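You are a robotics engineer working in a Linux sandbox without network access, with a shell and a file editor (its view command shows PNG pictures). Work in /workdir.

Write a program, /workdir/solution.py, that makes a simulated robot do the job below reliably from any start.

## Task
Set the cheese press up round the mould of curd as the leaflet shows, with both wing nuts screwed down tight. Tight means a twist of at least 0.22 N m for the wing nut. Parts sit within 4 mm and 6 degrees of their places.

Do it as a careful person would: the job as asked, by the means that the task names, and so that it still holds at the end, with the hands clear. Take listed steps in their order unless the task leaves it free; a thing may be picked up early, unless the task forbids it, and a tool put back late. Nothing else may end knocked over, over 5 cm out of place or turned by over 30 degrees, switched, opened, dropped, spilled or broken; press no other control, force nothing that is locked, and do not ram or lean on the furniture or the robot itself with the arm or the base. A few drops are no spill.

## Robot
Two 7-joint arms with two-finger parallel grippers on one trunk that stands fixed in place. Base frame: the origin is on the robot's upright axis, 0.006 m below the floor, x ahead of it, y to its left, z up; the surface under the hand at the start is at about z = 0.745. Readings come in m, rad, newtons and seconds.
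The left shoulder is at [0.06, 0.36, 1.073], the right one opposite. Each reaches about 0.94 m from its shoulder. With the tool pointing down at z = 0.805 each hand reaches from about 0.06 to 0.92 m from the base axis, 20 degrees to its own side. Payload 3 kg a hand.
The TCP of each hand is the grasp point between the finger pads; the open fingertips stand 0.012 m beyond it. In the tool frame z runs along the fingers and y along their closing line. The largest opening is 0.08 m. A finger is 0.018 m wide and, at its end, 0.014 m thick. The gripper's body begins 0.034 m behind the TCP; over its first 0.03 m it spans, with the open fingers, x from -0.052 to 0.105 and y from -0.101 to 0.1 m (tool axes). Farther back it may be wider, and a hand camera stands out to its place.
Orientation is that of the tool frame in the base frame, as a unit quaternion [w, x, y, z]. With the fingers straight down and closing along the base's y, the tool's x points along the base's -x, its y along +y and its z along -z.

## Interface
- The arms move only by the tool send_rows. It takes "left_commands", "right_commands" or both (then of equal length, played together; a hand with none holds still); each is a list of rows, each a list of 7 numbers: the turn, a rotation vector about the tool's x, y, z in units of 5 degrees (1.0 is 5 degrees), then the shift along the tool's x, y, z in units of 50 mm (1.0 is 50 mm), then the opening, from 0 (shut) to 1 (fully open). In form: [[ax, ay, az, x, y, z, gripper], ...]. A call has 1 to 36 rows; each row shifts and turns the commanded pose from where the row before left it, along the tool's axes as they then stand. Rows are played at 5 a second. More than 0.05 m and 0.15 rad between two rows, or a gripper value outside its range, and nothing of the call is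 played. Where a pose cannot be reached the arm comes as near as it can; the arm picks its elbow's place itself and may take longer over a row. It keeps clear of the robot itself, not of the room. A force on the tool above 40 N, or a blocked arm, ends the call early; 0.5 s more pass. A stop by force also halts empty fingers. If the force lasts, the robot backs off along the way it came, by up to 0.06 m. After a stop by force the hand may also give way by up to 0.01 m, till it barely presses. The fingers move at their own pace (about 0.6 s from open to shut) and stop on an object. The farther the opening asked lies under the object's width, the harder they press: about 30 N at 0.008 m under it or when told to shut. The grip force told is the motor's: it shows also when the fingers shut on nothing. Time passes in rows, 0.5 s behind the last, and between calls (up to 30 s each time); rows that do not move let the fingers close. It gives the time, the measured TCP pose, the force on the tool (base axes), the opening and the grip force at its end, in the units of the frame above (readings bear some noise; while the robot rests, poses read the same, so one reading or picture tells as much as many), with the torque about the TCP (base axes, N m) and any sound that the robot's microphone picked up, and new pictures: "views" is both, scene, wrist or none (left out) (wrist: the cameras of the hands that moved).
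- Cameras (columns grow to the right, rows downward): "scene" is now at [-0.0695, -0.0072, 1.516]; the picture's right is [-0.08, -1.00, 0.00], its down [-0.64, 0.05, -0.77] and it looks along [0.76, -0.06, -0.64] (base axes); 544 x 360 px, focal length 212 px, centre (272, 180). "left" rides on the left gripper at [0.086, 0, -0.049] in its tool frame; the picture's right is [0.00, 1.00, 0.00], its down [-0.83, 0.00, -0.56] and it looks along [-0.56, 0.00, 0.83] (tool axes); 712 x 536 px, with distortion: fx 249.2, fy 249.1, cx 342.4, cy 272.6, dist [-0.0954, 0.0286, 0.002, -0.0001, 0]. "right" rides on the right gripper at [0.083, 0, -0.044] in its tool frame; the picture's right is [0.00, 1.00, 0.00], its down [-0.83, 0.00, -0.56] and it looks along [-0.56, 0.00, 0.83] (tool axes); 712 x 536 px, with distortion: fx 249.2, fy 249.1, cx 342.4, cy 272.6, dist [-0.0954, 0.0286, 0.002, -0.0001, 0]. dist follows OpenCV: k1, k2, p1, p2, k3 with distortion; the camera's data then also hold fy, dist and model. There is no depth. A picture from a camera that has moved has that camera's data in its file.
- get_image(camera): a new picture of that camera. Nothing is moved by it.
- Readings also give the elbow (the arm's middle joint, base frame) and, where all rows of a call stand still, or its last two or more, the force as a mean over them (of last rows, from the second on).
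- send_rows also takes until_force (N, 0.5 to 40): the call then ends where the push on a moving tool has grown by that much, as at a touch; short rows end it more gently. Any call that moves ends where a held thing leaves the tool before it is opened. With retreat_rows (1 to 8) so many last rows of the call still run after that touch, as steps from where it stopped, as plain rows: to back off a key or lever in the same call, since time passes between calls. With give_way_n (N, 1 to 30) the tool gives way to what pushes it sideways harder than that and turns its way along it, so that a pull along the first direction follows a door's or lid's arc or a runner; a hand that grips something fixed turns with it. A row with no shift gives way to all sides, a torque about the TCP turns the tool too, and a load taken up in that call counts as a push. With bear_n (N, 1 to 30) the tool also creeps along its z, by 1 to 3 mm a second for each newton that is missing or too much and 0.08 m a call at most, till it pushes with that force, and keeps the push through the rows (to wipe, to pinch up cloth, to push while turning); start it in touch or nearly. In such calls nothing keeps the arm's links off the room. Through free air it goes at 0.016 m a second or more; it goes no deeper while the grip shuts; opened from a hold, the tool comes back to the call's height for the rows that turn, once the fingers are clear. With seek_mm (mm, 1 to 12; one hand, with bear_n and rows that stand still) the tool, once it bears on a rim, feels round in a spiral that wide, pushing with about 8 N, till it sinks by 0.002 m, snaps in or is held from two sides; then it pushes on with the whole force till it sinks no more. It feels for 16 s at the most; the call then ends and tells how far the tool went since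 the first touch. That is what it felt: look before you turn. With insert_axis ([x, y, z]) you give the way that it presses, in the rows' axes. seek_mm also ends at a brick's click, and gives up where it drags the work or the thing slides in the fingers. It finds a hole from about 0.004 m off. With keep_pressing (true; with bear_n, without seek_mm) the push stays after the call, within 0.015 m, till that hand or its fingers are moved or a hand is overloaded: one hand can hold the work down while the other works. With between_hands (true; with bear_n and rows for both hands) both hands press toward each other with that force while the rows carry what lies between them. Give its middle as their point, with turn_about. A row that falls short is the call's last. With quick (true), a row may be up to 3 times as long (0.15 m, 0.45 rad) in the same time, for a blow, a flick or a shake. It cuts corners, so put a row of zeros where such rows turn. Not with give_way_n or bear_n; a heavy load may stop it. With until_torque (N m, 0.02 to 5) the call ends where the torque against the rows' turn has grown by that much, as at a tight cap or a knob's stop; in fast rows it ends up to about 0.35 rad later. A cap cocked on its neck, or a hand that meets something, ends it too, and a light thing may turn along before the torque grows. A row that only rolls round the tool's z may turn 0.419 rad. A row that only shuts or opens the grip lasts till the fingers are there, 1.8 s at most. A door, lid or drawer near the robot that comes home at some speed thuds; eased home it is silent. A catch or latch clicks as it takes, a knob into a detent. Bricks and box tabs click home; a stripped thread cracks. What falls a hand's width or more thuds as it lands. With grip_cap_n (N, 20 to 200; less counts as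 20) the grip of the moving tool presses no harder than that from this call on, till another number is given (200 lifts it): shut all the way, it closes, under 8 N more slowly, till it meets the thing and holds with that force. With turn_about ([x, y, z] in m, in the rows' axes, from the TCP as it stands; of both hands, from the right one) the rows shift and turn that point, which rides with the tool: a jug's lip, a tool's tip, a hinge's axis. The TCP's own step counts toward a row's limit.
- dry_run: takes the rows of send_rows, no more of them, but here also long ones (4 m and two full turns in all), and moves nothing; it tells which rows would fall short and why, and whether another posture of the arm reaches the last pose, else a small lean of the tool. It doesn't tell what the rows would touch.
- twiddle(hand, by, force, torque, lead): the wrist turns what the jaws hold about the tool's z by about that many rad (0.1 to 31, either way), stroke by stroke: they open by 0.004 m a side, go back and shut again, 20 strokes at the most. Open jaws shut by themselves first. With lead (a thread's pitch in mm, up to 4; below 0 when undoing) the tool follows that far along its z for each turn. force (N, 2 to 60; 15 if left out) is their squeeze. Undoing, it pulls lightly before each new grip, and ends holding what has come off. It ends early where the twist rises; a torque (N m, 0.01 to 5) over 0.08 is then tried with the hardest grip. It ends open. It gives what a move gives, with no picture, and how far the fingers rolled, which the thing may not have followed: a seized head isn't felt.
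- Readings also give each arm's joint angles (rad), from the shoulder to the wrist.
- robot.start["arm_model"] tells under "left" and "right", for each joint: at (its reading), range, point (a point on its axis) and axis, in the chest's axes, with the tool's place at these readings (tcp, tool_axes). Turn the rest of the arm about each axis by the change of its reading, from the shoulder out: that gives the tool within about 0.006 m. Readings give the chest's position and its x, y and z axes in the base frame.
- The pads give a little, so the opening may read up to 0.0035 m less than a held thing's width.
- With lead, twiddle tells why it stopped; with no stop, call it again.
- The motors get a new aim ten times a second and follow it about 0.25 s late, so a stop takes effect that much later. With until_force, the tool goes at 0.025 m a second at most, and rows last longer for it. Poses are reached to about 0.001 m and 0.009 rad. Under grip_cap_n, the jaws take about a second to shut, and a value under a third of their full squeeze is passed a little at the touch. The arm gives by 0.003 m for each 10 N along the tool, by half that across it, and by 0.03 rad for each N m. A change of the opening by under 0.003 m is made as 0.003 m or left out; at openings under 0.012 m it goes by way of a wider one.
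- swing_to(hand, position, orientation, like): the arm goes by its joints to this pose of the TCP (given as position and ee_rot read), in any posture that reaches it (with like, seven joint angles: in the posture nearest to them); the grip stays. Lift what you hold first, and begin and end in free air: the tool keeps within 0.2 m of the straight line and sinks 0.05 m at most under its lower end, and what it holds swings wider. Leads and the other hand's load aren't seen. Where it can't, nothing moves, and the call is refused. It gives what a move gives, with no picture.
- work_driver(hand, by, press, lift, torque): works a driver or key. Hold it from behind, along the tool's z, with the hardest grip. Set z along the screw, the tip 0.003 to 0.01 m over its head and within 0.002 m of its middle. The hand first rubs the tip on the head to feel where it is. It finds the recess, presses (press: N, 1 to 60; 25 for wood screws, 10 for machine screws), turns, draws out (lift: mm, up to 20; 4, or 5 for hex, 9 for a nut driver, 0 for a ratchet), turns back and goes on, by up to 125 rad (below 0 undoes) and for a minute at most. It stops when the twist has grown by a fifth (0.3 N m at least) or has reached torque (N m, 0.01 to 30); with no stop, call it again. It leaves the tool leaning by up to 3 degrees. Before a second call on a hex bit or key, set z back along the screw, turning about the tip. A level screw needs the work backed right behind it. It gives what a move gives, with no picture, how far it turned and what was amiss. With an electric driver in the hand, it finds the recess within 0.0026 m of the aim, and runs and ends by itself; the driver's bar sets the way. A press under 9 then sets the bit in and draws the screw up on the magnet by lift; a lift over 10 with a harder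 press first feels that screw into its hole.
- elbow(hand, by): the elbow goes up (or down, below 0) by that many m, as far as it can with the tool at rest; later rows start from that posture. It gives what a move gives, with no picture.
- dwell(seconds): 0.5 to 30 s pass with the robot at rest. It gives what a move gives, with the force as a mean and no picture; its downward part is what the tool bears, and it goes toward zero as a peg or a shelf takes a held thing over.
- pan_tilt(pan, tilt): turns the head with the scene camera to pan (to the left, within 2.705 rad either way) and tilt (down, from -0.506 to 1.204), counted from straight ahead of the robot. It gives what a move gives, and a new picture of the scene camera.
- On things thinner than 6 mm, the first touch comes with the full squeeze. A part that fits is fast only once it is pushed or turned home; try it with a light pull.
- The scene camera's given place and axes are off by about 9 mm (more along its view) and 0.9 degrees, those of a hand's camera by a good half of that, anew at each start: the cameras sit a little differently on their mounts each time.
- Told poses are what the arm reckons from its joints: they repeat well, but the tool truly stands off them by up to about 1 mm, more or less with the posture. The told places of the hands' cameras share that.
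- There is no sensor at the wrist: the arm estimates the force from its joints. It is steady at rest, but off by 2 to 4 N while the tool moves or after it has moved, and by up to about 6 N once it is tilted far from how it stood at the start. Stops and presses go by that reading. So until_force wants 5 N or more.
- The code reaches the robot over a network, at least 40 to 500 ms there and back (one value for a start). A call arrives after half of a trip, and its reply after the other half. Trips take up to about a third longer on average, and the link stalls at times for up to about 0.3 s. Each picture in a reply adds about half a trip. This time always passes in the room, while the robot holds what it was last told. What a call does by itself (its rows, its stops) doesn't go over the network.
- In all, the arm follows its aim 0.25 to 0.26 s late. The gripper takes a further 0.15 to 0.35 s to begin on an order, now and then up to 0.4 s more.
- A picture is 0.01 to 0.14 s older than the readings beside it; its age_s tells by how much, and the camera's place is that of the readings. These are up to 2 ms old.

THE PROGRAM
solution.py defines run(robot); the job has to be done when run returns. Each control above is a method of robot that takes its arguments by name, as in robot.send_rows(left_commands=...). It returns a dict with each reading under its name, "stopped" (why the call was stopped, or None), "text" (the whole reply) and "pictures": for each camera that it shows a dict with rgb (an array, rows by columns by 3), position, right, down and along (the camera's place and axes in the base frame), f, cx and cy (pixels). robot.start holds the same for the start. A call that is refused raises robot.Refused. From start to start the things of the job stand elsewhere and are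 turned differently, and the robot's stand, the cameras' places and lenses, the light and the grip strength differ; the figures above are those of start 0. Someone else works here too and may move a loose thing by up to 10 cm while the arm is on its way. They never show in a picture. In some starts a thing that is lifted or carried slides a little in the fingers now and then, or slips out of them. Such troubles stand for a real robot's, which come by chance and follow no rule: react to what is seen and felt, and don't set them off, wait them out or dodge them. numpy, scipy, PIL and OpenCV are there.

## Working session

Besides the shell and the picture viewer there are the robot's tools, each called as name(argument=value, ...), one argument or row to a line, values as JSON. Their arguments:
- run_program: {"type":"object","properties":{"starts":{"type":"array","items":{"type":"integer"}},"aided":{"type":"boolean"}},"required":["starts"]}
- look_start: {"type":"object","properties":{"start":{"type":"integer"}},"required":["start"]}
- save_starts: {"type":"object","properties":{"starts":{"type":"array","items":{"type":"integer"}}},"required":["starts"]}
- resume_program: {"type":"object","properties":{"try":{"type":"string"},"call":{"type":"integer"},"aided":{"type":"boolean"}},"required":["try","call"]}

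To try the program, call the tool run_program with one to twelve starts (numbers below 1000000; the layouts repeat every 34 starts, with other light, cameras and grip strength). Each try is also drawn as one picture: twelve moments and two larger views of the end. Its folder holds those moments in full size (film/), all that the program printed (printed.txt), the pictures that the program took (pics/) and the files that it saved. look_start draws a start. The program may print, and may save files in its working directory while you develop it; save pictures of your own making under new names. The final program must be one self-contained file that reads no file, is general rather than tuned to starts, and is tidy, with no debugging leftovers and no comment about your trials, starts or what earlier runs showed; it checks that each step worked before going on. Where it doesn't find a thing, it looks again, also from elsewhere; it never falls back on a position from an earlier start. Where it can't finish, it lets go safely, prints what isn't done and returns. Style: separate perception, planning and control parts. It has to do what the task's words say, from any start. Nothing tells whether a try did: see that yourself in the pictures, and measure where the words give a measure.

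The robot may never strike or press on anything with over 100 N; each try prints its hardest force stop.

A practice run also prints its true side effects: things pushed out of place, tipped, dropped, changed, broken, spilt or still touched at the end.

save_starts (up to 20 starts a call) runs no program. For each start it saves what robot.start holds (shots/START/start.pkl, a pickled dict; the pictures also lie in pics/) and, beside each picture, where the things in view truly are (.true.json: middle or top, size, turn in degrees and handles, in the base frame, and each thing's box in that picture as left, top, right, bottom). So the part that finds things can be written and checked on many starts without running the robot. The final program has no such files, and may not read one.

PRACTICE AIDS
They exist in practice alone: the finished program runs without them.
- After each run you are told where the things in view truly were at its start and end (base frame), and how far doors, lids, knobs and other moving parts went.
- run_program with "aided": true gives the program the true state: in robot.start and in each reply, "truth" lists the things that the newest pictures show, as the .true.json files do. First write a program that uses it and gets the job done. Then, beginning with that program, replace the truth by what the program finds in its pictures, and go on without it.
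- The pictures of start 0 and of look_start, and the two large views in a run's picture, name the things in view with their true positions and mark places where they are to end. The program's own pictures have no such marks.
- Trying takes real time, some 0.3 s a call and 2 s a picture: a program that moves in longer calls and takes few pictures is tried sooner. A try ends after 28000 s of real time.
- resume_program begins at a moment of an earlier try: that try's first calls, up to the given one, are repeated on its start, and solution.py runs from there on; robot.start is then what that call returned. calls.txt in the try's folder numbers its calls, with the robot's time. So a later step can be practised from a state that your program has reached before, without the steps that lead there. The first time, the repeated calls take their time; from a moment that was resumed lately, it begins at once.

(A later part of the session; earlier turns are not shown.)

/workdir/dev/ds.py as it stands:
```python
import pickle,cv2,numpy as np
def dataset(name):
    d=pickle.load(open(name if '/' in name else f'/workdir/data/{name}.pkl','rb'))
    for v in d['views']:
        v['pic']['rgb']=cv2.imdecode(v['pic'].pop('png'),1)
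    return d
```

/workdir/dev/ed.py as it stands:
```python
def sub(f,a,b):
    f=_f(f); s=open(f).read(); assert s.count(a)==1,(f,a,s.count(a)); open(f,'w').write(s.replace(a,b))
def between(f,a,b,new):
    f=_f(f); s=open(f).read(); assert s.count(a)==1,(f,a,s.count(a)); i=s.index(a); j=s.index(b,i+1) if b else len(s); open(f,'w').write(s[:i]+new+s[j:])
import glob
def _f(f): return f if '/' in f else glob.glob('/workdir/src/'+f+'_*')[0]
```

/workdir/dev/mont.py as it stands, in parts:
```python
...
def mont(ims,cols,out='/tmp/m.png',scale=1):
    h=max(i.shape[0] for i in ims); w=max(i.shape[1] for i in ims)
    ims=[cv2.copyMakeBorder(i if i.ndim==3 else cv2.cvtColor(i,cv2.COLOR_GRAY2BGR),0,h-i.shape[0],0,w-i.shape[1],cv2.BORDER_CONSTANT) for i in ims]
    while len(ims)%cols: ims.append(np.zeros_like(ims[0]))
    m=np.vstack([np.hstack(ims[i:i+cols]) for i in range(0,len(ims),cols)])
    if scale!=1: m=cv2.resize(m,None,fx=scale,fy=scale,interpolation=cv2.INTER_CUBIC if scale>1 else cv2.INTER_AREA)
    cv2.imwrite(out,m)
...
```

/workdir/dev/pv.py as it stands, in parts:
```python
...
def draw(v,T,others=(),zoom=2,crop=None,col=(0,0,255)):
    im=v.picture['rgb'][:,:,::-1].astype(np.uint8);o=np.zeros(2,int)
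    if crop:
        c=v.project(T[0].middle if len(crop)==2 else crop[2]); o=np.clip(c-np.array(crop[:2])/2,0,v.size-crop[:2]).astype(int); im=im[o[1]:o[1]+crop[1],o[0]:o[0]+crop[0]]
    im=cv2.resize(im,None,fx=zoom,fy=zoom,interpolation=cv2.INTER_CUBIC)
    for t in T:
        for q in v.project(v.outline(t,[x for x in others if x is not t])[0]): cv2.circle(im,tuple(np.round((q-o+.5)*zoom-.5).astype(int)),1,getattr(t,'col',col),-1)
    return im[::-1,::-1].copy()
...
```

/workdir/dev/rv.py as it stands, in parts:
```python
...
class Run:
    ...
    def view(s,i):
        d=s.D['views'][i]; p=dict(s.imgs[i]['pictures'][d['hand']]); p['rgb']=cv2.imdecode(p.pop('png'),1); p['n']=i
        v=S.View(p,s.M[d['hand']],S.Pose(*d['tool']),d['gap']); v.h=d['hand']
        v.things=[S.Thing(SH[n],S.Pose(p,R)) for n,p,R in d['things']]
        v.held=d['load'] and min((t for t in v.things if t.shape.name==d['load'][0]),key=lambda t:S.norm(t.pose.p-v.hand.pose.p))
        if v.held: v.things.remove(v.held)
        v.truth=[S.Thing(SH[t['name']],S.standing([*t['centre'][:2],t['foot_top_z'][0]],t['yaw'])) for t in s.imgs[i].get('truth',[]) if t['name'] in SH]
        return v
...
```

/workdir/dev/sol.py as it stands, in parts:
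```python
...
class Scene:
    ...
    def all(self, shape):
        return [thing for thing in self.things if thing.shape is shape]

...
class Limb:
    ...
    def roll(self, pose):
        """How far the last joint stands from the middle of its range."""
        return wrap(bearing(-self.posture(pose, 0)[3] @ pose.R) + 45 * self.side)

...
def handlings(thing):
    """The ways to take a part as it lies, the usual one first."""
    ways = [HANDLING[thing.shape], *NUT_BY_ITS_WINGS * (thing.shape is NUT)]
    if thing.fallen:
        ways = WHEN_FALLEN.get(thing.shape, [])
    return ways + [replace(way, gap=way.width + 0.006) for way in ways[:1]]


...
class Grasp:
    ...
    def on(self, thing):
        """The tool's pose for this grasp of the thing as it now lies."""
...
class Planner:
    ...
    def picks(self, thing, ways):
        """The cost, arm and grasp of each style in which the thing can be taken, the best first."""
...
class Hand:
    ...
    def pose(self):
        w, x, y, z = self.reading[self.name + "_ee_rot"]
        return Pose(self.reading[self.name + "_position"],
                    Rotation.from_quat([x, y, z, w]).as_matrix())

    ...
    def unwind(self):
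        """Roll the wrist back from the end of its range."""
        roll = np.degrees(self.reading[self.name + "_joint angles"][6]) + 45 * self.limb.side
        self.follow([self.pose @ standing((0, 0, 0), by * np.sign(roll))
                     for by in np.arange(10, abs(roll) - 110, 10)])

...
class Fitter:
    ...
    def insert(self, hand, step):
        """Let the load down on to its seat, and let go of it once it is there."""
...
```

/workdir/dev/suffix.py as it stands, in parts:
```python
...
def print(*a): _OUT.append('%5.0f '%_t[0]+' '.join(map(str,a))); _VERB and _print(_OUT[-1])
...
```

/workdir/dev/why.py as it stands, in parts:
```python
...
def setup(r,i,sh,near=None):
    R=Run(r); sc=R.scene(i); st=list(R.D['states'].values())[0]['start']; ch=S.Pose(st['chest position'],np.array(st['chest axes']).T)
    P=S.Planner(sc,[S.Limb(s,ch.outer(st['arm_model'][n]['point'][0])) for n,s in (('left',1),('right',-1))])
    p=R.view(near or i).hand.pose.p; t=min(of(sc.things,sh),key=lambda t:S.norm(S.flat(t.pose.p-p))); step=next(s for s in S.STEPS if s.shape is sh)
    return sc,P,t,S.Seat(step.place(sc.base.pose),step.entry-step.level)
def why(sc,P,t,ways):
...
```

```bash
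cd /workdir; cat src/d_scene.py; cat src/b_shapes.py
```

```text
CONVINCING = 0.55  # the evidence at which a thing counts as seen


def settle(guess, views, others, slack, freedom=ON_ITS_SUPPORT, swing=0):
    """The best fit of a thing within slack of a guess, and turned by up to swing from it.

    A small thing that stands upright may always be turned any way.
    """
    shape, pivot = guess.shape, guess.core.mean(0)
    pixel = min(norm(view.eye.p - pivot) / view.focal[0] for view in views)
    step = max(0.001, min(2 * pixel, slack / 6))
    swing = swing or (700 * slack if shape.extent > 0.1 or guess.fallen else shape.period / 2)
    guesses = [guess.at(guess.pose.turned(turn(Z, by), pivot))
               for by in span(swing, np.degrees(2 * step / shape.extent))]
    shifts = lattice(span(slack, step), span(slack, step), span(slack * (freedom is UPRIGHT), 2 * step))
    return fit(search(guesses, views, shifts, others), views, freedom, others)


def best_views(thing, views, others, count=4):
    """The views that show the most of a thing from nearest."""
    def worth(view):
        return view.shows(thing.core, others).mean() / norm(view.eye.p - thing.middle)

    return sorted(views, key=worth)[-count:]


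def sighting(guess, views, others, freedom):
    """The evidence for a thing near a rough guess, and that thing. One view alone isn't trusted."""
    views = best_views(guess, views, others)
    thing = settle(guess, views, others, 0.014, freedom, 180 * guess.fallen)
    shown = sum(view.shows(thing.core, others).mean() > 0.15 for view in views)
    return evidence(thing, views, others) * min(shown / 2, 1), thing


def right_way_round(thing, views, others):
    """A fallen cylinder as it is or end for end, whichever has its open end where that shows."""
    def surplus(option):
        outlines = [view.outline(option, others) for view in views]
        return sum(edge_votes(view, *outline, np.zeros((1, 3)))[0] - 0.35 * len(outline[0])
                   for view, outline in zip(views, outlines))

    if not thing.fallen or thing.shape not in (MOULD, PUSHER):
        return thing
    end_for_end = Pose(thing.shape.height * Z, turn(X, 180))
    return max(thing, thing.at(thing.pose @ end_for_end), key=surplus)


def apart(thing, others):
    return all(other.distance(thing.core.mean(0)) > 0.0005 and norm(other.middle - thing.middle) > 0.012
               for other in others)


class Portrait(Shape):
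    """A thing's shape, with the edges that a view shows on it in place of its outline."""

    def __init__(self, thing, view):
        super().__init__(thing.shape.name, thing.shape.solids)
        points, tangents = view.edges_on(thing)
        self.edges = thing.pose.inner(points), tangents @ thing.pose.R

    def outline(self, eye, spacing):
        return self.edges


class HoldWatch:
    """Follows how a part lies between the pads, where it may slide and swivel."""

    def __init__(self, shape, hold, view):
        """The first view is taken while the part still stands, so that its height is known."""
        tool = view.hand.pose
        held = fit(Thing(shape, tool @ hold), [view], (0.001, 0, 0, 0, 0, 0), axes=tool.R)
        self.portrait, self.hold = Portrait(held, view), tool.inverse() @ held.pose

    def update(self, view):
        """The hold as this view shows it; None if it is far from the last one."""
        tool, extent = view.hand.pose, self.portrait.extent
        held = Thing(self.portrait, tool @ self.hold)
        swivels = span(min(12, 1.5 / extent), min(4, 0.1 / extent))
        guesses = [held.at(tool @ self.hold.turned(turn(Y, by), PAD_MIDDLE * Z)) for by in swivels]
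        shifts = lattice(span(0.003, 0.001), span(0.014, 0.0007)) @ [tool.R[:, 0], Z]
        options = [(agreement(held, [view]) + 0.04, held)]
        for start in (held, search(guesses, [view], shifts)):
            moved = fit(start, [view], (0.0005, 0.0001, 0.002, 0.2, 2, 0.2), axes=tool.R,
                        pivot=tool.outer(PAD_MIDDLE * Z), reaches=(2, 1.5, 1.5))
            options.append((agreement(moved, [view]) - 0.008 * moved.pose.angle_to(held.pose), moved))
        sureness, held = max(options, key=first)
        if sureness < 0.3:
            return None
        self.hold = tool.inverse() @ held.pose
        return self.hold


# What there is to find, how many of it, and how far above the table it stands; large things first.
LARGE_THINGS = [(shape, 1, 0.0) for shape in
                (BASE, LEAFLET, BOARD, TRAY, MOULD, TOP_BAR, PRESSURE_BAR, FOLLOWER, PUSHER)]
FITTINGS = [(PIN, 1, BOARD_TOP), (SPRING, 2, BOARD_TOP), (WASHER, 2, PEDESTAL_TOP),
            (NUT, 2, BOARD_TOP)]


class Scene:
    """What is known of the table and the things on it."""

    CELL = 0.004
    XS, YS = np.arange(0.44, 1.16, CELL), span(0.68, CELL)
    GRID = lattice(XS, YS, [0])

    def __init__(self, table):
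        self.table, self.things = table, []
        self.bounds = np.array([(0.5, -0.44, table), (1.0, 0.44, table)])

    def all(self, shape):
        return [thing for thing in self.things if thing.shape is shape]

    @property
    def base(self):
        return self.all(BASE)[0]

    def others(self, *excepted):
        return [thing for thing in self.things if thing not in excepted]

    def on_table(self, thing):
        return (np.clip(thing.pose.p, *self.bounds) == thing.pose.p)[:2].all()

    def spots_for(self, thing):
        """Points of the table, the nearest first; for what may roll, those by the edge last."""
        spots = lattice(self.XS[::10], self.YS[::10], [self.table])
        brink = np.maximum(self.bounds[0][0] + 0.12 - spots[:, 0], 0) * (thing.shape in FALLS)
        return spots[np.argsort(norm(spots - thing.middle) + 3 * brink)]

    def seated(self, step):
        """The part that is at this step's place, if there is one."""
        place, leeway = step.place(self.base.pose), 0.006 if step.guide is THREADS else 0.004
        for thing in self.all(step.shape):
            off = thing.pose.p - place.p
            if norm(flat(off)) < leeway and abs(off[2]) < 0.012 and thing.pose.tilt < 6:
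                return thing
        return None

    def sunk(self, thing):
        """How far a part has gone down on the way to a place of its kind; 0 if it is on none."""
        return max([0] + [self.table + step.entry - thing.lowest for step in STEPS
                          if step.shape is thing.shape
                          and norm(flat(thing.pose.p - step.place(self.base.pose).p)) < 0.015])

    def loose(self, shape):
        seated = [self.seated(step) for step in STEPS]
        return [thing for thing in self.all(shape) if thing not in seated]

    def riders(self, thing):
        """What stands on the base or on the board, and goes along with it."""
        return [other for other in self.others(thing) if thing.shape in (BASE, BOARD)
                and thing.distance(flat(other.pose.p) + (self.table + 0.004) * Z) < 0]

    def move(self, thing, pose):
        if thing.shape in (BASE, BOARD):
            pose = min(same_looks(thing.shape, pose), key=thing.pose.angle_to)
        change = pose @ thing.pose.inverse()
        for moved in (thing, *self.riders(thing)):
            moved.pose = change @ moved.pose

    def heights(self, points, things):
        """The level of what lies highest over each of the points."""
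        eye = (self.table + 1000) * Z
        rays = unit(flat(points) + self.table * Z - eye)
        depth = np.min([thing.depth(eye, rays, 0) for thing in things], axis=0, initial=np.inf)
        return np.maximum(eye[2] + depth * rays[:, 2], self.table)

    def resting(self, thing, others):
        """The thing, let down and tipped till it rests on what is under it."""
        for _ in range(2):
            arms = np.c_[np.ones(len(thing.skin)), (thing.skin - thing.middle)[:, :2]]
            gaps = thing.skin[:, 2] - self.heights(thing.skin, others)
            rise, a, b = linprog([1, 0, 0], -arms, gaps, bounds=[(-2, 2), (-0.3, 0.3), (-0.3, 0.3)]).x
            thing = thing.at(thing.pose.turned(spin((b, -a, 0)), thing.middle) + rise * Z)
        return thing.at(thing.pose @ Pose(thing.shape.skin[:, 2].min() * (not thing.fallen) * Z))

    def take_stock(self, inventory, views, holder=None, needed=CONVINCING):
        """Find what is still missing of an inventory; on the holder, if one is given.

        The base tells the table's height. Returns the names of what is not found.
        """
        for shape, count, level in inventory:
            if len(self.all(shape)) == count:
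                continue
            guesses = self.spots_like(Thing(shape, Pose()), self.GRID + (self.table + level) * Z,
                                      self.region(holder), views, self.things, 14)
            freedom = UPRIGHT if shape is BASE else ON_ITS_SUPPORT
            found = [sighting(guess, views, self.things, freedom) for guess in guesses]
            for sureness, thing in sorted(found, key=first, reverse=True):
                wanted = len(self.all(shape)) < count
                if wanted and sureness > needed and apart(thing, self.things):
                    if shape is BASE:
                        thing.pose = fit(Thing(IRONWORK, thing.pose), views, UPRIGHT).pose
                    self.add(thing)
        return [shape.name for shape, count, _ in inventory if len(self.all(shape)) < count]

    def region(self, holder):
        """The cells under the holder; without one, those round the base once that is found."""
        if holder:
            return holder.distance(self.GRID + holder.middle[2] * Z) < 0
        return norm(self.GRID - (flat(self.base.pose.p) if self.things else self.GRID.mean(0))) < 0.5

    def add(self, thing):
        self.things.append(thing)
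        if thing.shape is BASE:
            thing.pose = standing(thing.pose.p, wrap(thing.pose.yaw + 90, 180) - 90)
            self.table = thing.pose.p[2]
        if thing.shape in STANDS:
            self.things.append(Thing(STANDS[thing.shape], thing.pose))

    def stake_out(self):
        """Trust the table, and the room over it, only a little beyond the things that it bears."""
        skin = np.vstack([thing.skin for thing in self.things])
        self.bounds = skin.min(0) + [0.05, -0.1, 0], skin.max(0)
        self.things.append(Thing(FENCE, Pose((0.8, skin[:, 1].min() - 0.24, self.table))))

    def refresh(self, views, lost):
        """Check on all that is in plain view, and look for a lost thing. Returns if that is found."""
        for thing in self.others(lost):
            others = self.others(thing, lost)
            plain = [view for view in views if view.shows_plainly(thing, others)]
            if (thing.shape.mark.colour and thing in self.loose(thing.shape) and len(plain) > 1
                    and evidence(thing, best_views(thing, plain, others), others) < CONVINCING):
                self.relocate(thing, views, lost)
        return self.relocate(lost, views, lost)

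    def relocate(self, thing, views, lost):
        """Move a thing to where the views show it, if they do. Returns whether they do."""
        riders = self.riders(thing)
        others = self.others(thing, lost, *riders)
        twins = [other for other in others if other.shape is thing.shape]
        radius, needed = (1.0, CONVINCING) if thing is lost else (0.12, CONVINCING + 0.2)
        best = None
        for guess in self.whereabouts(thing, views, others, radius):
            freedom = ASKEW if guess.pose.tilt > 2 else ON_ITS_SUPPORT
            riding = [rider.at(guess.pose @ thing.pose.inverse() @ rider.pose) for rider in riders]
            sureness, seen = sighting(guess, views, others + riding, freedom)
            sureness -= 0.3 * norm(flat(seen.middle - thing.middle)) + 0.05 * (freedom is ASKEW)
            if sureness > needed and apart(seen, twins):
                needed, best = sureness, seen
        if best:
            self.move(thing, right_way_round(best, views, others).pose)
        return bool(best)

    def whereabouts(self, thing, views, others, radius):
        """Guesses at how a thing lies that may have been moved or dropped."""
        yield thing
        for step in STEPS:
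            if step.shape is thing.shape and not self.seated(step):
                yield thing.at(step.place(self.base.pose))
        ground = self.GRID + self.heights(self.GRID, others)[:, None] * Z
        wanted = norm(self.GRID - flat(thing.middle)) < radius
        spots = [thing]
        for attitude in (np.eye(3), *FALLS.get(thing.shape, ())):
            spots += self.spots_like(posed(thing.shape, attitude), ground, wanted, views, others, 6)
        for spot in spots:
            ways = {}
            for shift in lattice([-0.01, 0.01, 0], [-0.01, 0.01, 0], [0]):
                rested = self.resting(spot.at(spot.pose + shift), others)
                ways[round((rested.middle[2] - self.table) / 0.003)] = rested.at(rested.pose + -shift)
            yield from ways.values()

    def spots_like(self, model, ground, wanted, views, others, count):
        """Where, on the wanted cells of the ground, colour suggests a thing like the model."""
        mark = model.pose.outer(model.shape.mark.skin(0.01))
        points = ground + mark[:, 2].mean() * Z
        total, seen = np.zeros(len(points)), np.zeros(len(points))
        wanted = np.flatnonzero(np.broadcast_to(wanted, len(points)))
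        for view in views:
            shown = wanted[view.shows(points[wanted], others)]
            sight = points[shown] - view.eye.p
            behind = points[shown] - sight * mark[:, 2].mean() / np.minimum(sight[:, 2:], -0.01)
            unexplained = np.where(view.shows(behind, others), 1, 0.5)
            if model.shape is NUT:  # brass may have much the same tint as wood
                unexplained *= sample(view.oddness, view.project(points[shown]))
            total[shown] += unexplained * view.likeness(points[shown], model.shape.mark.colour).clip(0, 0.6)
            seen[shown] += 1
        like = (total / (seen + 0.5)).reshape(len(self.XS), -1).astype(np.float32)
        half, found = int(norm(mark[:, :2]).max() / self.CELL) + 6, []
        for yaw in np.arange(0, 180 if model.fallen else model.shape.period or 1, min(30, 180 / half)):
            corners = (mark @ turn(Z, yaw).T)[:, 1::-1] / self.CELL + half
            inside = np.zeros((2 * half + 1, 2 * half + 1), np.float32)
            cv2.fillConvexPoly(inside, cv2.convexHull(np.round(corners).astype(np.int32)), 1)
            around = cv2.dilate(inside, np.ones((7, 7))) - inside
            score = cv2.filter2D(like, -1, inside / inside.sum() - 0.7 * around / around.sum())
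            peaks = np.flatnonzero((score == cv2.dilate(score, np.ones((7, 7)))) & (score > 0.015))
            found += [(score.flat[i], ground[i], yaw) for i in peaks]
        chosen = []
        for _, point, yaw in sorted(found, key=first, reverse=True):
            if len(chosen) < count and all(norm(point - pose.p) > 0.02 for pose in chosen):
                chosen.append(standing(point, yaw))
        return [model.at(pose @ model.pose) for pose in chosen]


# =====================================================================================
# The shapes of the things
# =====================================================================================

ROD_X = 0.088
ROD_TOP = 0.246
BASE_TOP = 0.030
NUT_DOWN = 0.2315  # the level of a nut that meets its washer
PITCH = 0.00125
BOARD_TOP = 0.008
PEDESTAL_TOP = 0.018
PAD_MIDDLE = 0.005  # beyond the TCP


def bar_shape(name, height, colour, holes):
    return Shape(name, [Box((0.2196, 0.0356, height - 0.0004), (0, 0, height / 2), colour)],
                 [((x, 0, height), 0.005 if x else 0.0045) for x in holes], period=180)


THREADS = Shape("threads", [Cylinder(0.0038, ROD_TOP - 0.014, ROD_TOP - 0.0008, "steel", x=x)
                            for x in (-ROD_X, ROD_X)],
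                [((x, 0, ROD_TOP), 0.0031) for x in (-ROD_X, ROD_X)], period=180)
CENTRE_HOLE = Shape("centre hole", [Box((0.12, 0.0356, 0.0156), (0, 0, 0.2203), "walnut")],
                    [((0, 0, 0.2283), 0.0045)], period=180)
IRONWORK = Shape("rods and ring",
                 [*THREADS.solids,
                  *(Cylinder(radius, BASE_TOP, top, "steel", x=x) for x in (-ROD_X, ROD_X)
                    for radius, top in ((0.004, ROD_TOP - 0.021), (0.008, BASE_TOP + 0.0015)))],
                 [*THREADS.rings, ((0, 0, 0.036), 0.0675)], period=180)
BASE = Shape("press base",
             [Box((0.238, 0.148, 0.0278), (0, 0, BASE_TOP / 2), "wood"), *IRONWORK.solids],
             IRONWORK.rings, period=180, crispness=0.65)
BOARD = Shape("fittings board", [Box((0.199, 0.199, 0.0074), (0, 0, BOARD_TOP / 2), "oak")],
              period=90)
LEAFLET = Shape("leaflet", [Box((0.42, 0.002, 0.297), (0, -0.028, 0.1325), "white",
                                turn(X, -27))],
                period=360, mark=Box((0.42, 0.02, 0.01), (0, -0.085, 0.005), "white"))
TRAY = Shape("whey tray", [Cylinder(0.0619, 0.001, 0.0235, "blue")], [((0, 0, 0.0235), 0.0581)])
MOULD = Shape("cheese mould", [Cylinder(0.045, 0.001, 0.0795, "cream")], [((0, 0, 0.0795), 0.0414)])
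FOLLOWER = Shape("follower disc", [Cylinder(0.0401, 0.0005, 0.0095, "orange"),
                                   Cylinder(0.0108, 0.0095, 0.0308, "orange")])
PUSHER = Shape("pusher block", [Cylinder(0.020, 0, 0.0594, "wood")], [((0, 0, 0), 0.0125)])
PRESSURE_BAR = bar_shape("pressure bar", 0.018, "wood", (-ROD_X, ROD_X))
TOP_BAR = bar_shape("top bar", 0.016, "walnut", (-ROD_X, 0, ROD_X))
BARS = (PRESSURE_BAR, TOP_BAR)
SPRING = Shape("press spring", [Cylinder(0.0099, 0.0022, 0.0387, "green")],
               [((0, 0, level), 0.0063) for level in (0.0022, 0.0387)], crispness=0.66)
WASHER = Shape("steel washer", [Cylinder(0.0119, 0.0023, 0.0027, "steel")],
               [((0, 0, 0.0027), 0.0046)])
WING = np.array([(8.3, 4.2), (18.4, 9.5), (19.3, 18.6), (17.5, 21.4), (13.0, 21.7), (9.8, 18.7),
                 (7.2, 11.1)]) / 1000
NUT = Shape("wing nut", [Cylinder(0.0088, 0.0003, 0.0108, "brass"),
                         *(Plate(WING * [side, 1], 0.0037, "brass") for side in (-1, 1))],
            [((0, 0, 0.0108), 0.0047)], period=180, crispness=0.52)
PIN = Shape("gauge pin", [Cylinder(0.0079, 0.0683, 0.0817, "red"),
                          Cylinder(0.0035, 0, 0.068, "brass")], crispness=0.42)
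FENCE = Shape("end of the known room", [Box((0.8, 0.2, 1.0), (0, -0.1, 0.5))])
SWEEP = Shape("room for a hand that turns a nut", [Cylinder(0.17, 0.02, 0.6)])
STANDS = {PIN: Shape("socket", [Cylinder(0.010, 0, 0.026)]),
          SPRING: Shape("peg", [Cylinder(0.004, 0, 0.026)]),
          WASHER: Shape("pedestal", [Cylinder(0.007, -0.010, -0.001), Cylinder(0.002, 0, 0.005)])}

# The attitudes in which a part may come to rest when it has fallen over.
ON_ITS_SIDE = turn(X, 90)
FALLS = {**dict.fromkeys((MOULD, PUSHER, SPRING, PIN), [ON_ITS_SIDE]),
         NUT: [turn(X, 126), *(ON_ITS_SIDE @ turn(Z, roll) for roll in (-20, 0, 20))]}


@dataclass(frozen=True)
class Step:
    """A part's place in the press."""

    shape: Shape
    x: float  # along the base
    level: float  # of the part's foot above the table
    entry: float  # the level from which it has to be let straight down
    guide: Shape = IRONWORK  # the thing that it is aimed by
    guide_level: float = 0.0

    def place(self, base_pose):
        return base_pose @ Pose((self.x, 0, self.level))


def on_both_rods(shape, level):
    return [Step(shape, x, level, ROD_TOP, THREADS) for x in (-ROD_X, ROD_X)]


STEPS = [Step(TRAY, 0, 0.031, 0.039),
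         Step(MOULD, 0, 0.035, 0.055),
         Step(FOLLOWER, 0, 0.085, 0.115, MOULD, 0.035),
         Step(PUSHER, 0, 0.095, 0.117, FOLLOWER, 0.085),
         Step(PRESSURE_BAR, 0, 0.155, ROD_TOP, THREADS),
         *on_both_rods(SPRING, 0.173),
         Step(TOP_BAR, 0, 0.213, ROD_TOP, THREADS),
         *on_both_rods(WASHER, 0.229),
         *on_both_rods(NUT, 0.239),
         Step(PIN, 0, 0.173, 0.229, CENTRE_HOLE)]
```

```bash
cd /workdir/dev; cat why.py reloc.py rv.py falltest.py build.py
```

```text
from rv import *
def setup(r,i,sh,near=None):
    R=Run(r); sc=R.scene(i); st=list(R.D['states'].values())[0]['start']; ch=S.Pose(st['chest position'],np.array(st['chest axes']).T)
    P=S.Planner(sc,[S.Limb(s,ch.outer(st['arm_model'][n]['point'][0])) for n,s in (('left',1),('right',-1))])
    p=R.view(near or i).hand.pose.p; t=min(of(sc.things,sh),key=lambda t:S.norm(S.flat(t.pose.p-p))); step=next(s for s in S.STEPS if s.shape is sh)
    return sc,P,t,S.Seat(step.place(sc.base.pose),step.entry-step.level)
def why(sc,P,t,ways):
    o=[]
    for l,s in [x for h in ways for x in P.styles(h)]:
        for f in S.facings(t):
            g=S.replace(s,facing=f); p=g.on(t); st=max(l.strain(p),l.strain(p+.05*S.Z)); oth=sc.others(t)
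            b=min((S.clearance(l.body(p),[x],sc.table),x.shape.name) for x in oth); fi=min((S.clearance(S.carried(p,S.finger_beads(g.rules.gap)),[x]),x.shape.name) for x in oth)
            o.append((min(b[0]-.002,fi[0]-.001)-.01*(st>=100),'RL'[l.side>0],g.lean,g.rules.level,g.rules.roll,'tw %.0f roll %.0f st %.0f'%(S.twist_of(p),l.roll(p),st),round(1000*b[0]),b[1],round(1000*fi[0]),fi[1]))
    for x in sorted(o,reverse=True)[:6]: print(x[1:])
from rv import *
for r,sh,a,b,c in (('021_start5',S.PUSHER,37,47,50),('021_start13',S.FOLLOWER,30,40,43)):
    R=Run(r); sc=R.scene(a); t=sc.all(sh)[0]
    for V in ([R.view(i) for i in range(a,b)],[R.view(i) for i in range(b,c)]):
        P={x:x.pose for x in sc.things}; t0=time.time(); ok=sc.refresh(V,t); tr=[x for v in V for x in of(v.truth,sh)][-1]
        print(r,ok,1000*(t.pose.p-tr.pose.p),t.pose.tilt,[x.shape.name for x in P if x.pose is not P[x]],'%.0fs'%(time.time()-t0))
"R=Run('013_start2'); v=R.view(i) (v.things, v.held, v.truth); offline access to a try's pictures"
import build, sol as S, numpy as np, pickle, glob, cv2, sys, time
from mont import mont
from pv import draw
np.set_printoptions(precision=2,suppress=True,linewidth=200)
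SH={s.name:s for s in [*vars(S).values(),*S.STANDS.values()] if isinstance(s,S.Shape)}; SH['cheese press base']=S.BASE
class Run:
    def __init__(s,r):
        s.dir=sorted(glob.glob(f'/workdir/runs/*{r}'))[-1]; s.L=pickle.load(open(s.dir+'/log.pkl','rb')); s.D=pickle.load(open(s.dir+'/states.pkl','rb'))
        s.imgs=[r for n,k,r in s.L if n=='get_image']; s.M={h:S.Mount(S.Pose(*m)) for h,m in s.D['mounts'].items()}; s.n=len(s.D['views'])
        st=[*s.D['states'].values(),{}][0]
        for i,(h,m) in enumerate(s.M.items()):
            if 'places' in st: m.place=S.Pose(*st['places'][i]); continue
            P=[v.hand.pose.inverse()@v.told for v in map(s.view,range(10)) if v.h==h]; m.place=S.Pose(np.mean([q.p for q in P],0),S.Rotation.from_matrix([q.R for q in P]).mean().as_matrix())
        for h,m in s.M.items(): m.grey=s.D['greys'][h] if 'greys' in s.D else S.commonest_tint([v for v in map(s.view,range(10)) if v.h==h])
    def view(s,i):
        d=s.D['views'][i]; p=dict(s.imgs[i]['pictures'][d['hand']]); p['rgb']=cv2.imdecode(p.pop('png'),1); p['n']=i
        v=S.View(p,s.M[d['hand']],S.Pose(*d['tool']),d['gap']); v.h=d['hand']
        v.things=[S.Thing(SH[n],S.Pose(p,R)) for n,p,R in d['things']]
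        v.held=d['load'] and min((t for t in v.things if t.shape.name==d['load'][0]),key=lambda t:S.norm(t.pose.p-v.hand.pose.p))
        if v.held: v.things.remove(v.held)
        v.truth=[S.Thing(SH[t['name']],S.standing([*t['centre'][:2],t['foot_top_z'][0]],t['yaw'])) for t in s.imgs[i].get('truth',[]) if t['name'] in SH]
        return v
    def scene(s,i):
        sc=S.Scene(.74); sc.things=s.view(i).things; sc.table=sc.base.pose.p[2]; st=list(s.D['states'].values()); sc.bounds=st[0]['bounds'] if st else None; return sc
def of(T,sh): return [t for t in T if t.shape is sh]
from tscene import *
rng=np.random.default_rng(int(sys.argv[1]))
for k in range(int(sys.argv[2])):
    i=rng.choice([3,5,10,12]); n=rng.integers(34); sc,P=scene(n,i); st=S.STEPS[i]; t=sc.loose(st.shape)[0]; seat=S.Seat(st.place(sc.base.pose),st.entry-st.level)
    A=S.FALLS[t.shape]; p0=t.pose.p
    while 1:
        t.pose=S.standing(p0+rng.normal(0,.04,3),rng.uniform(0,360))@S.posed(t.shape,A[rng.integers(len(A))]).pose; t.pose=sc.resting(t,sc.others(t)).pose
        if t.middle[2]<sc.table+.021 and t.fallen: break
    msg='%d %s tilt %.0f head %.0f:'%(n,t.shape.name,t.pose.tilt,S.bearing(t.pose.R[:,2]))
    for _ in range(4):
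        if not t.fallen: break
        t0=time.time(); d=P.shift(t,seat)
        if not d: msg+=' NONE %.0fs'%(time.time()-t0); break
        g=d.grasp.on(t); hold=g.inverse()@t.pose; c,e=P.placing(d.limb,t,d.grasp.rules,hold,d.seat); t1=time.time()
        rm=[1000*S.clearance(d.limb.body(x),sc.others(t),sc.table) for x in (g,e)]
        t.pose=(g+.025*S.Z)@hold; r=P.route(d.limb,g+.025*S.Z,e+.018*S.Z,.02,t); t.pose=g@hold; r0=P.route(d.limb,P.rest_pose(d.limb),g+.045*S.Z,.03); t.pose=e@hold; t.pose=sc.resting(t,sc.others(t)).pose
        msg+=' [%s lean%d tilts %d/%d room %d/%d c%.1f way %d%d -> %.0f, %.0f+%.0fs]'%('RL'[d.limb.side>0],d.grasp.lean,180-g.tilt,180-e.tilt,*rm,d.cost,len(r0 or []),len(r or []),t.pose.tilt,t1-t0,time.time()-t1)
    tr=not t.fallen and P.transfer(t,seat); print(msg,tr and 'ok %.1f'%tr.cost,flush=True)
import glob,os,sys,pickle
def source(): return ''.join(open(f).read() for f in sorted(glob.glob('/workdir/src/*.py')))
def put(p,s):
    if not os.path.exists(p) or open(p).read()!=s: open(p+str(os.getpid()),'w').write(s); os.rename(p+str(os.getpid()),p)
put('/workdir/dev/sol.py',source()); put('/workdir/dev/sold.py',source()+open('/workdir/dev/suffix.py').read())
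if __name__=='__main__':
    s=open('/workdir/dev/sol.py' if 'final' in sys.argv else '/workdir/dev/sold.py').read()
    for a in sys.argv[1:]:
        if a.endswith('.py'): s+=open('/workdir/dev/'+a).read()
    if 'resume' in sys.argv:
        n=int(sys.argv[3]); s+='_BASECALL=%d\n_RESUME=%r\n'%(n,pickle.dumps(pickle.load(open(f'/workdir/runs/{sys.argv[2]}/states.pkl','rb'))['states'][n]))
    put('/workdir/solution.py',s)
```

```bash
cd /workdir/dev && python - <<'E'
from ed import *
sub('f','''roll = np.degrees(self.reading[self.name + "_joint angles"][6]) + 45 * self.limb.side''','''roll = self.limb.side * (np.degrees(self.reading[self.name + "_joint angles"][6]) + 45)''')
E
cat > /tmp/a.py <<'E'
import sys; sys.path.insert(0,'/workdir/dev')
from why import *
sc,P,t,seat=setup('025_start28',221,S.NUT); t=[x for x in sc.all(S.NUT) if x.fallen][0]
print(t.pose.p-[0,0,sc.table],t.pose.R, t.pose.tilt)
for x in sc.things: print(x.shape.name,1000*(x.pose.p-t.pose.p))
why(sc,P,t,S.handlings(t))
for p in P.picks(t,S.handlings(t)): print(round(p[0],2),p[1].side,p[2].lean,p[2].rules.roll,p[2].rules.gap,'roll',p[1].roll(p[2].on(t)))
R=Run('025_start28')
V=[R.view(i) for i in range(218,222)]
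mont([draw(v,[t],[],3,crop=(400,300)) for v in V],2)
E
python /tmp/a.py; cat pv.py
```

```text
[ 0.64 -0.34  0.02] [[-0.85  0.25  0.46]
 [ 0.53  0.39  0.76]
 [ 0.01  0.89 -0.46]] 117.55360539189402
press base [ 62.34 313.9  -19.87]
leaflet [420.65 143.45 -19.87]
fittings board [ 50.8    7.09 -19.87]
whey tray [ 61.96 314.13  11.13]
cheese mould [ 60.64 313.71  15.13]
top bar [ 62.35 312.07 193.08]
pressure bar [ 63.49 313.72 134.97]
follower disc [ 61.61 313.6   64.42]
pusher block [ 61.65 312.51  74.48]
gauge pin [132.88 -48.79 -11.87]
socket [132.88 -48.79 -11.87]
press spring [ 68.62 224.74 153.11]
peg [ 96.35  86.57 -11.87]
press spring [ 56.91 400.54 153.11]
peg [114.55  18.8  -11.87]
steel washer [ 56.48 401.16 208.97]
pedestal [47.01  0.45 -1.87]
steel washer [ 68.44 225.16 209.2 ]
pedestal [28.52 68.26 -1.87]
wing nut [ 56.11 401.79 219.22]
wing nut [0. 0. 0.]
end of the known room [ 160.11 -355.11  -19.87]
('R', 90, 0.009, 90, 'tw 148 roll 78 st 0', 10, 'fittings board', 2, 'fittings board')
('R', -90, 0.009, 90, 'tw -32 roll -102 st 0', 10, 'fittings board', 2, 'fittings board')
('R', -90, 0.014, 0, 'tw 58 roll -13 st 0', 18, 'pedestal', 1, 'pedestal')
('R', -84, 0.014, 0, 'tw 58 roll -15 st 0', 13, 'pedestal', 0, 'pedestal')
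('R', 120, 0.009, 90, 'tw 148 roll 105 st 0', 17, 'gauge pin', 0, 'fittings board')
('R', -120, 0.009, 90, 'tw -32 roll -75 st 0', 30, 'cheese mould', 0, 'fittings board')
2.32 -1 -120 90 0.027999999999999997 roll -74.85248574778097
2.95 -1 120 90 0.027999999999999997 roll 105.14751425221903
4.44 -1 90 90 0.027999999999999997 roll 77.5624005681538
4.5 -1 -90 90 0.027999999999999997 roll -102.43759943184621
import build, sol as S, numpy as np, pickle, time, sys, cv2
from ds import dataset; from cam import qmat; from mont import mont
np.set_printoptions(precision=2,suppress=True,linewidth=200)
SH={s.name:s for s in vars(S).values() if isinstance(s,S.Shape)}; SH['cheese press base']=S.BASE
def things(T): return [S.Thing(SH[t['name']],S.standing([*t['centre'][:2],t['foot_top_z'][0]],t['yaw'])) for t in T if t['name'] in SH]
def load(s,cal=True):
    d=dataset(f'a{s}'); M={h:S.Mount(S.Pose()) for h in ('left','right')}; V=[]
    for v in d['views'][1:]:
        h=v['cam'];st=v['state']; x=S.View(v['pic'],M[h],S.Pose(st[h+'_position'],qmat(st[h+'_ee_rot'])),.08); x.tag=v['tag'];x.h=h;V.append(x)
    if cal:
        E=pickle.load(open('cal.pkl','rb'))
        for h in M: M[h].error=S.Pose(*E[s,h])
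    for h in M: M[h].grey=S.commonest_tint([v for v in V if v.h==h and v.tag=='survey'])
    return V,M,things(d['truth'])
def draw(v,T,others=(),zoom=2,crop=None,col=(0,0,255)):
    im=v.picture['rgb'][:,:,::-1].astype(np.uint8);o=np.zeros(2,int)
    if crop:
        c=v.project(T[0].middle if len(crop)==2 else crop[2]); o=np.clip(c-np.array(crop[:2])/2,0,v.size-crop[:2]).astype(int); im=im[o[1]:o[1]+crop[1],o[0]:o[0]+crop[0]]
    im=cv2.resize(im,None,fx=zoom,fy=zoom,interpolation=cv2.INTER_CUBIC)
    for t in T:
        for q in v.project(v.outline(t,[x for x in others if x is not t])[0]): cv2.circle(im,tuple(np.round((q-o+.5)*zoom-.5).astype(int)),1,getattr(t,'col',col),-1)
    return im[::-1,::-1].copy()
if __name__=='__main__':
    O=pickle.load(open('mounts.pkl','rb'));E={}
    for s in range(12):
        V,M,T=load(s,False)
        for h in M:
            t0=time.time();q=S.calibrate([v for v in V if v.h==h and v.tag=='survey']);e=M[h].error;o=O[s,h];E[s,h]=(e.p,e.R)
            print(s,h[0],'%.2f'%q,(e.p-o[3:])*1000,np.degrees(S.rotvec(e.R)-o[:3]),'%.1fs'%(time.time()-t0),end=' | ' if h=='left' else '\n')
    pickle.dump(E,open('cal.pkl','wb'))
```

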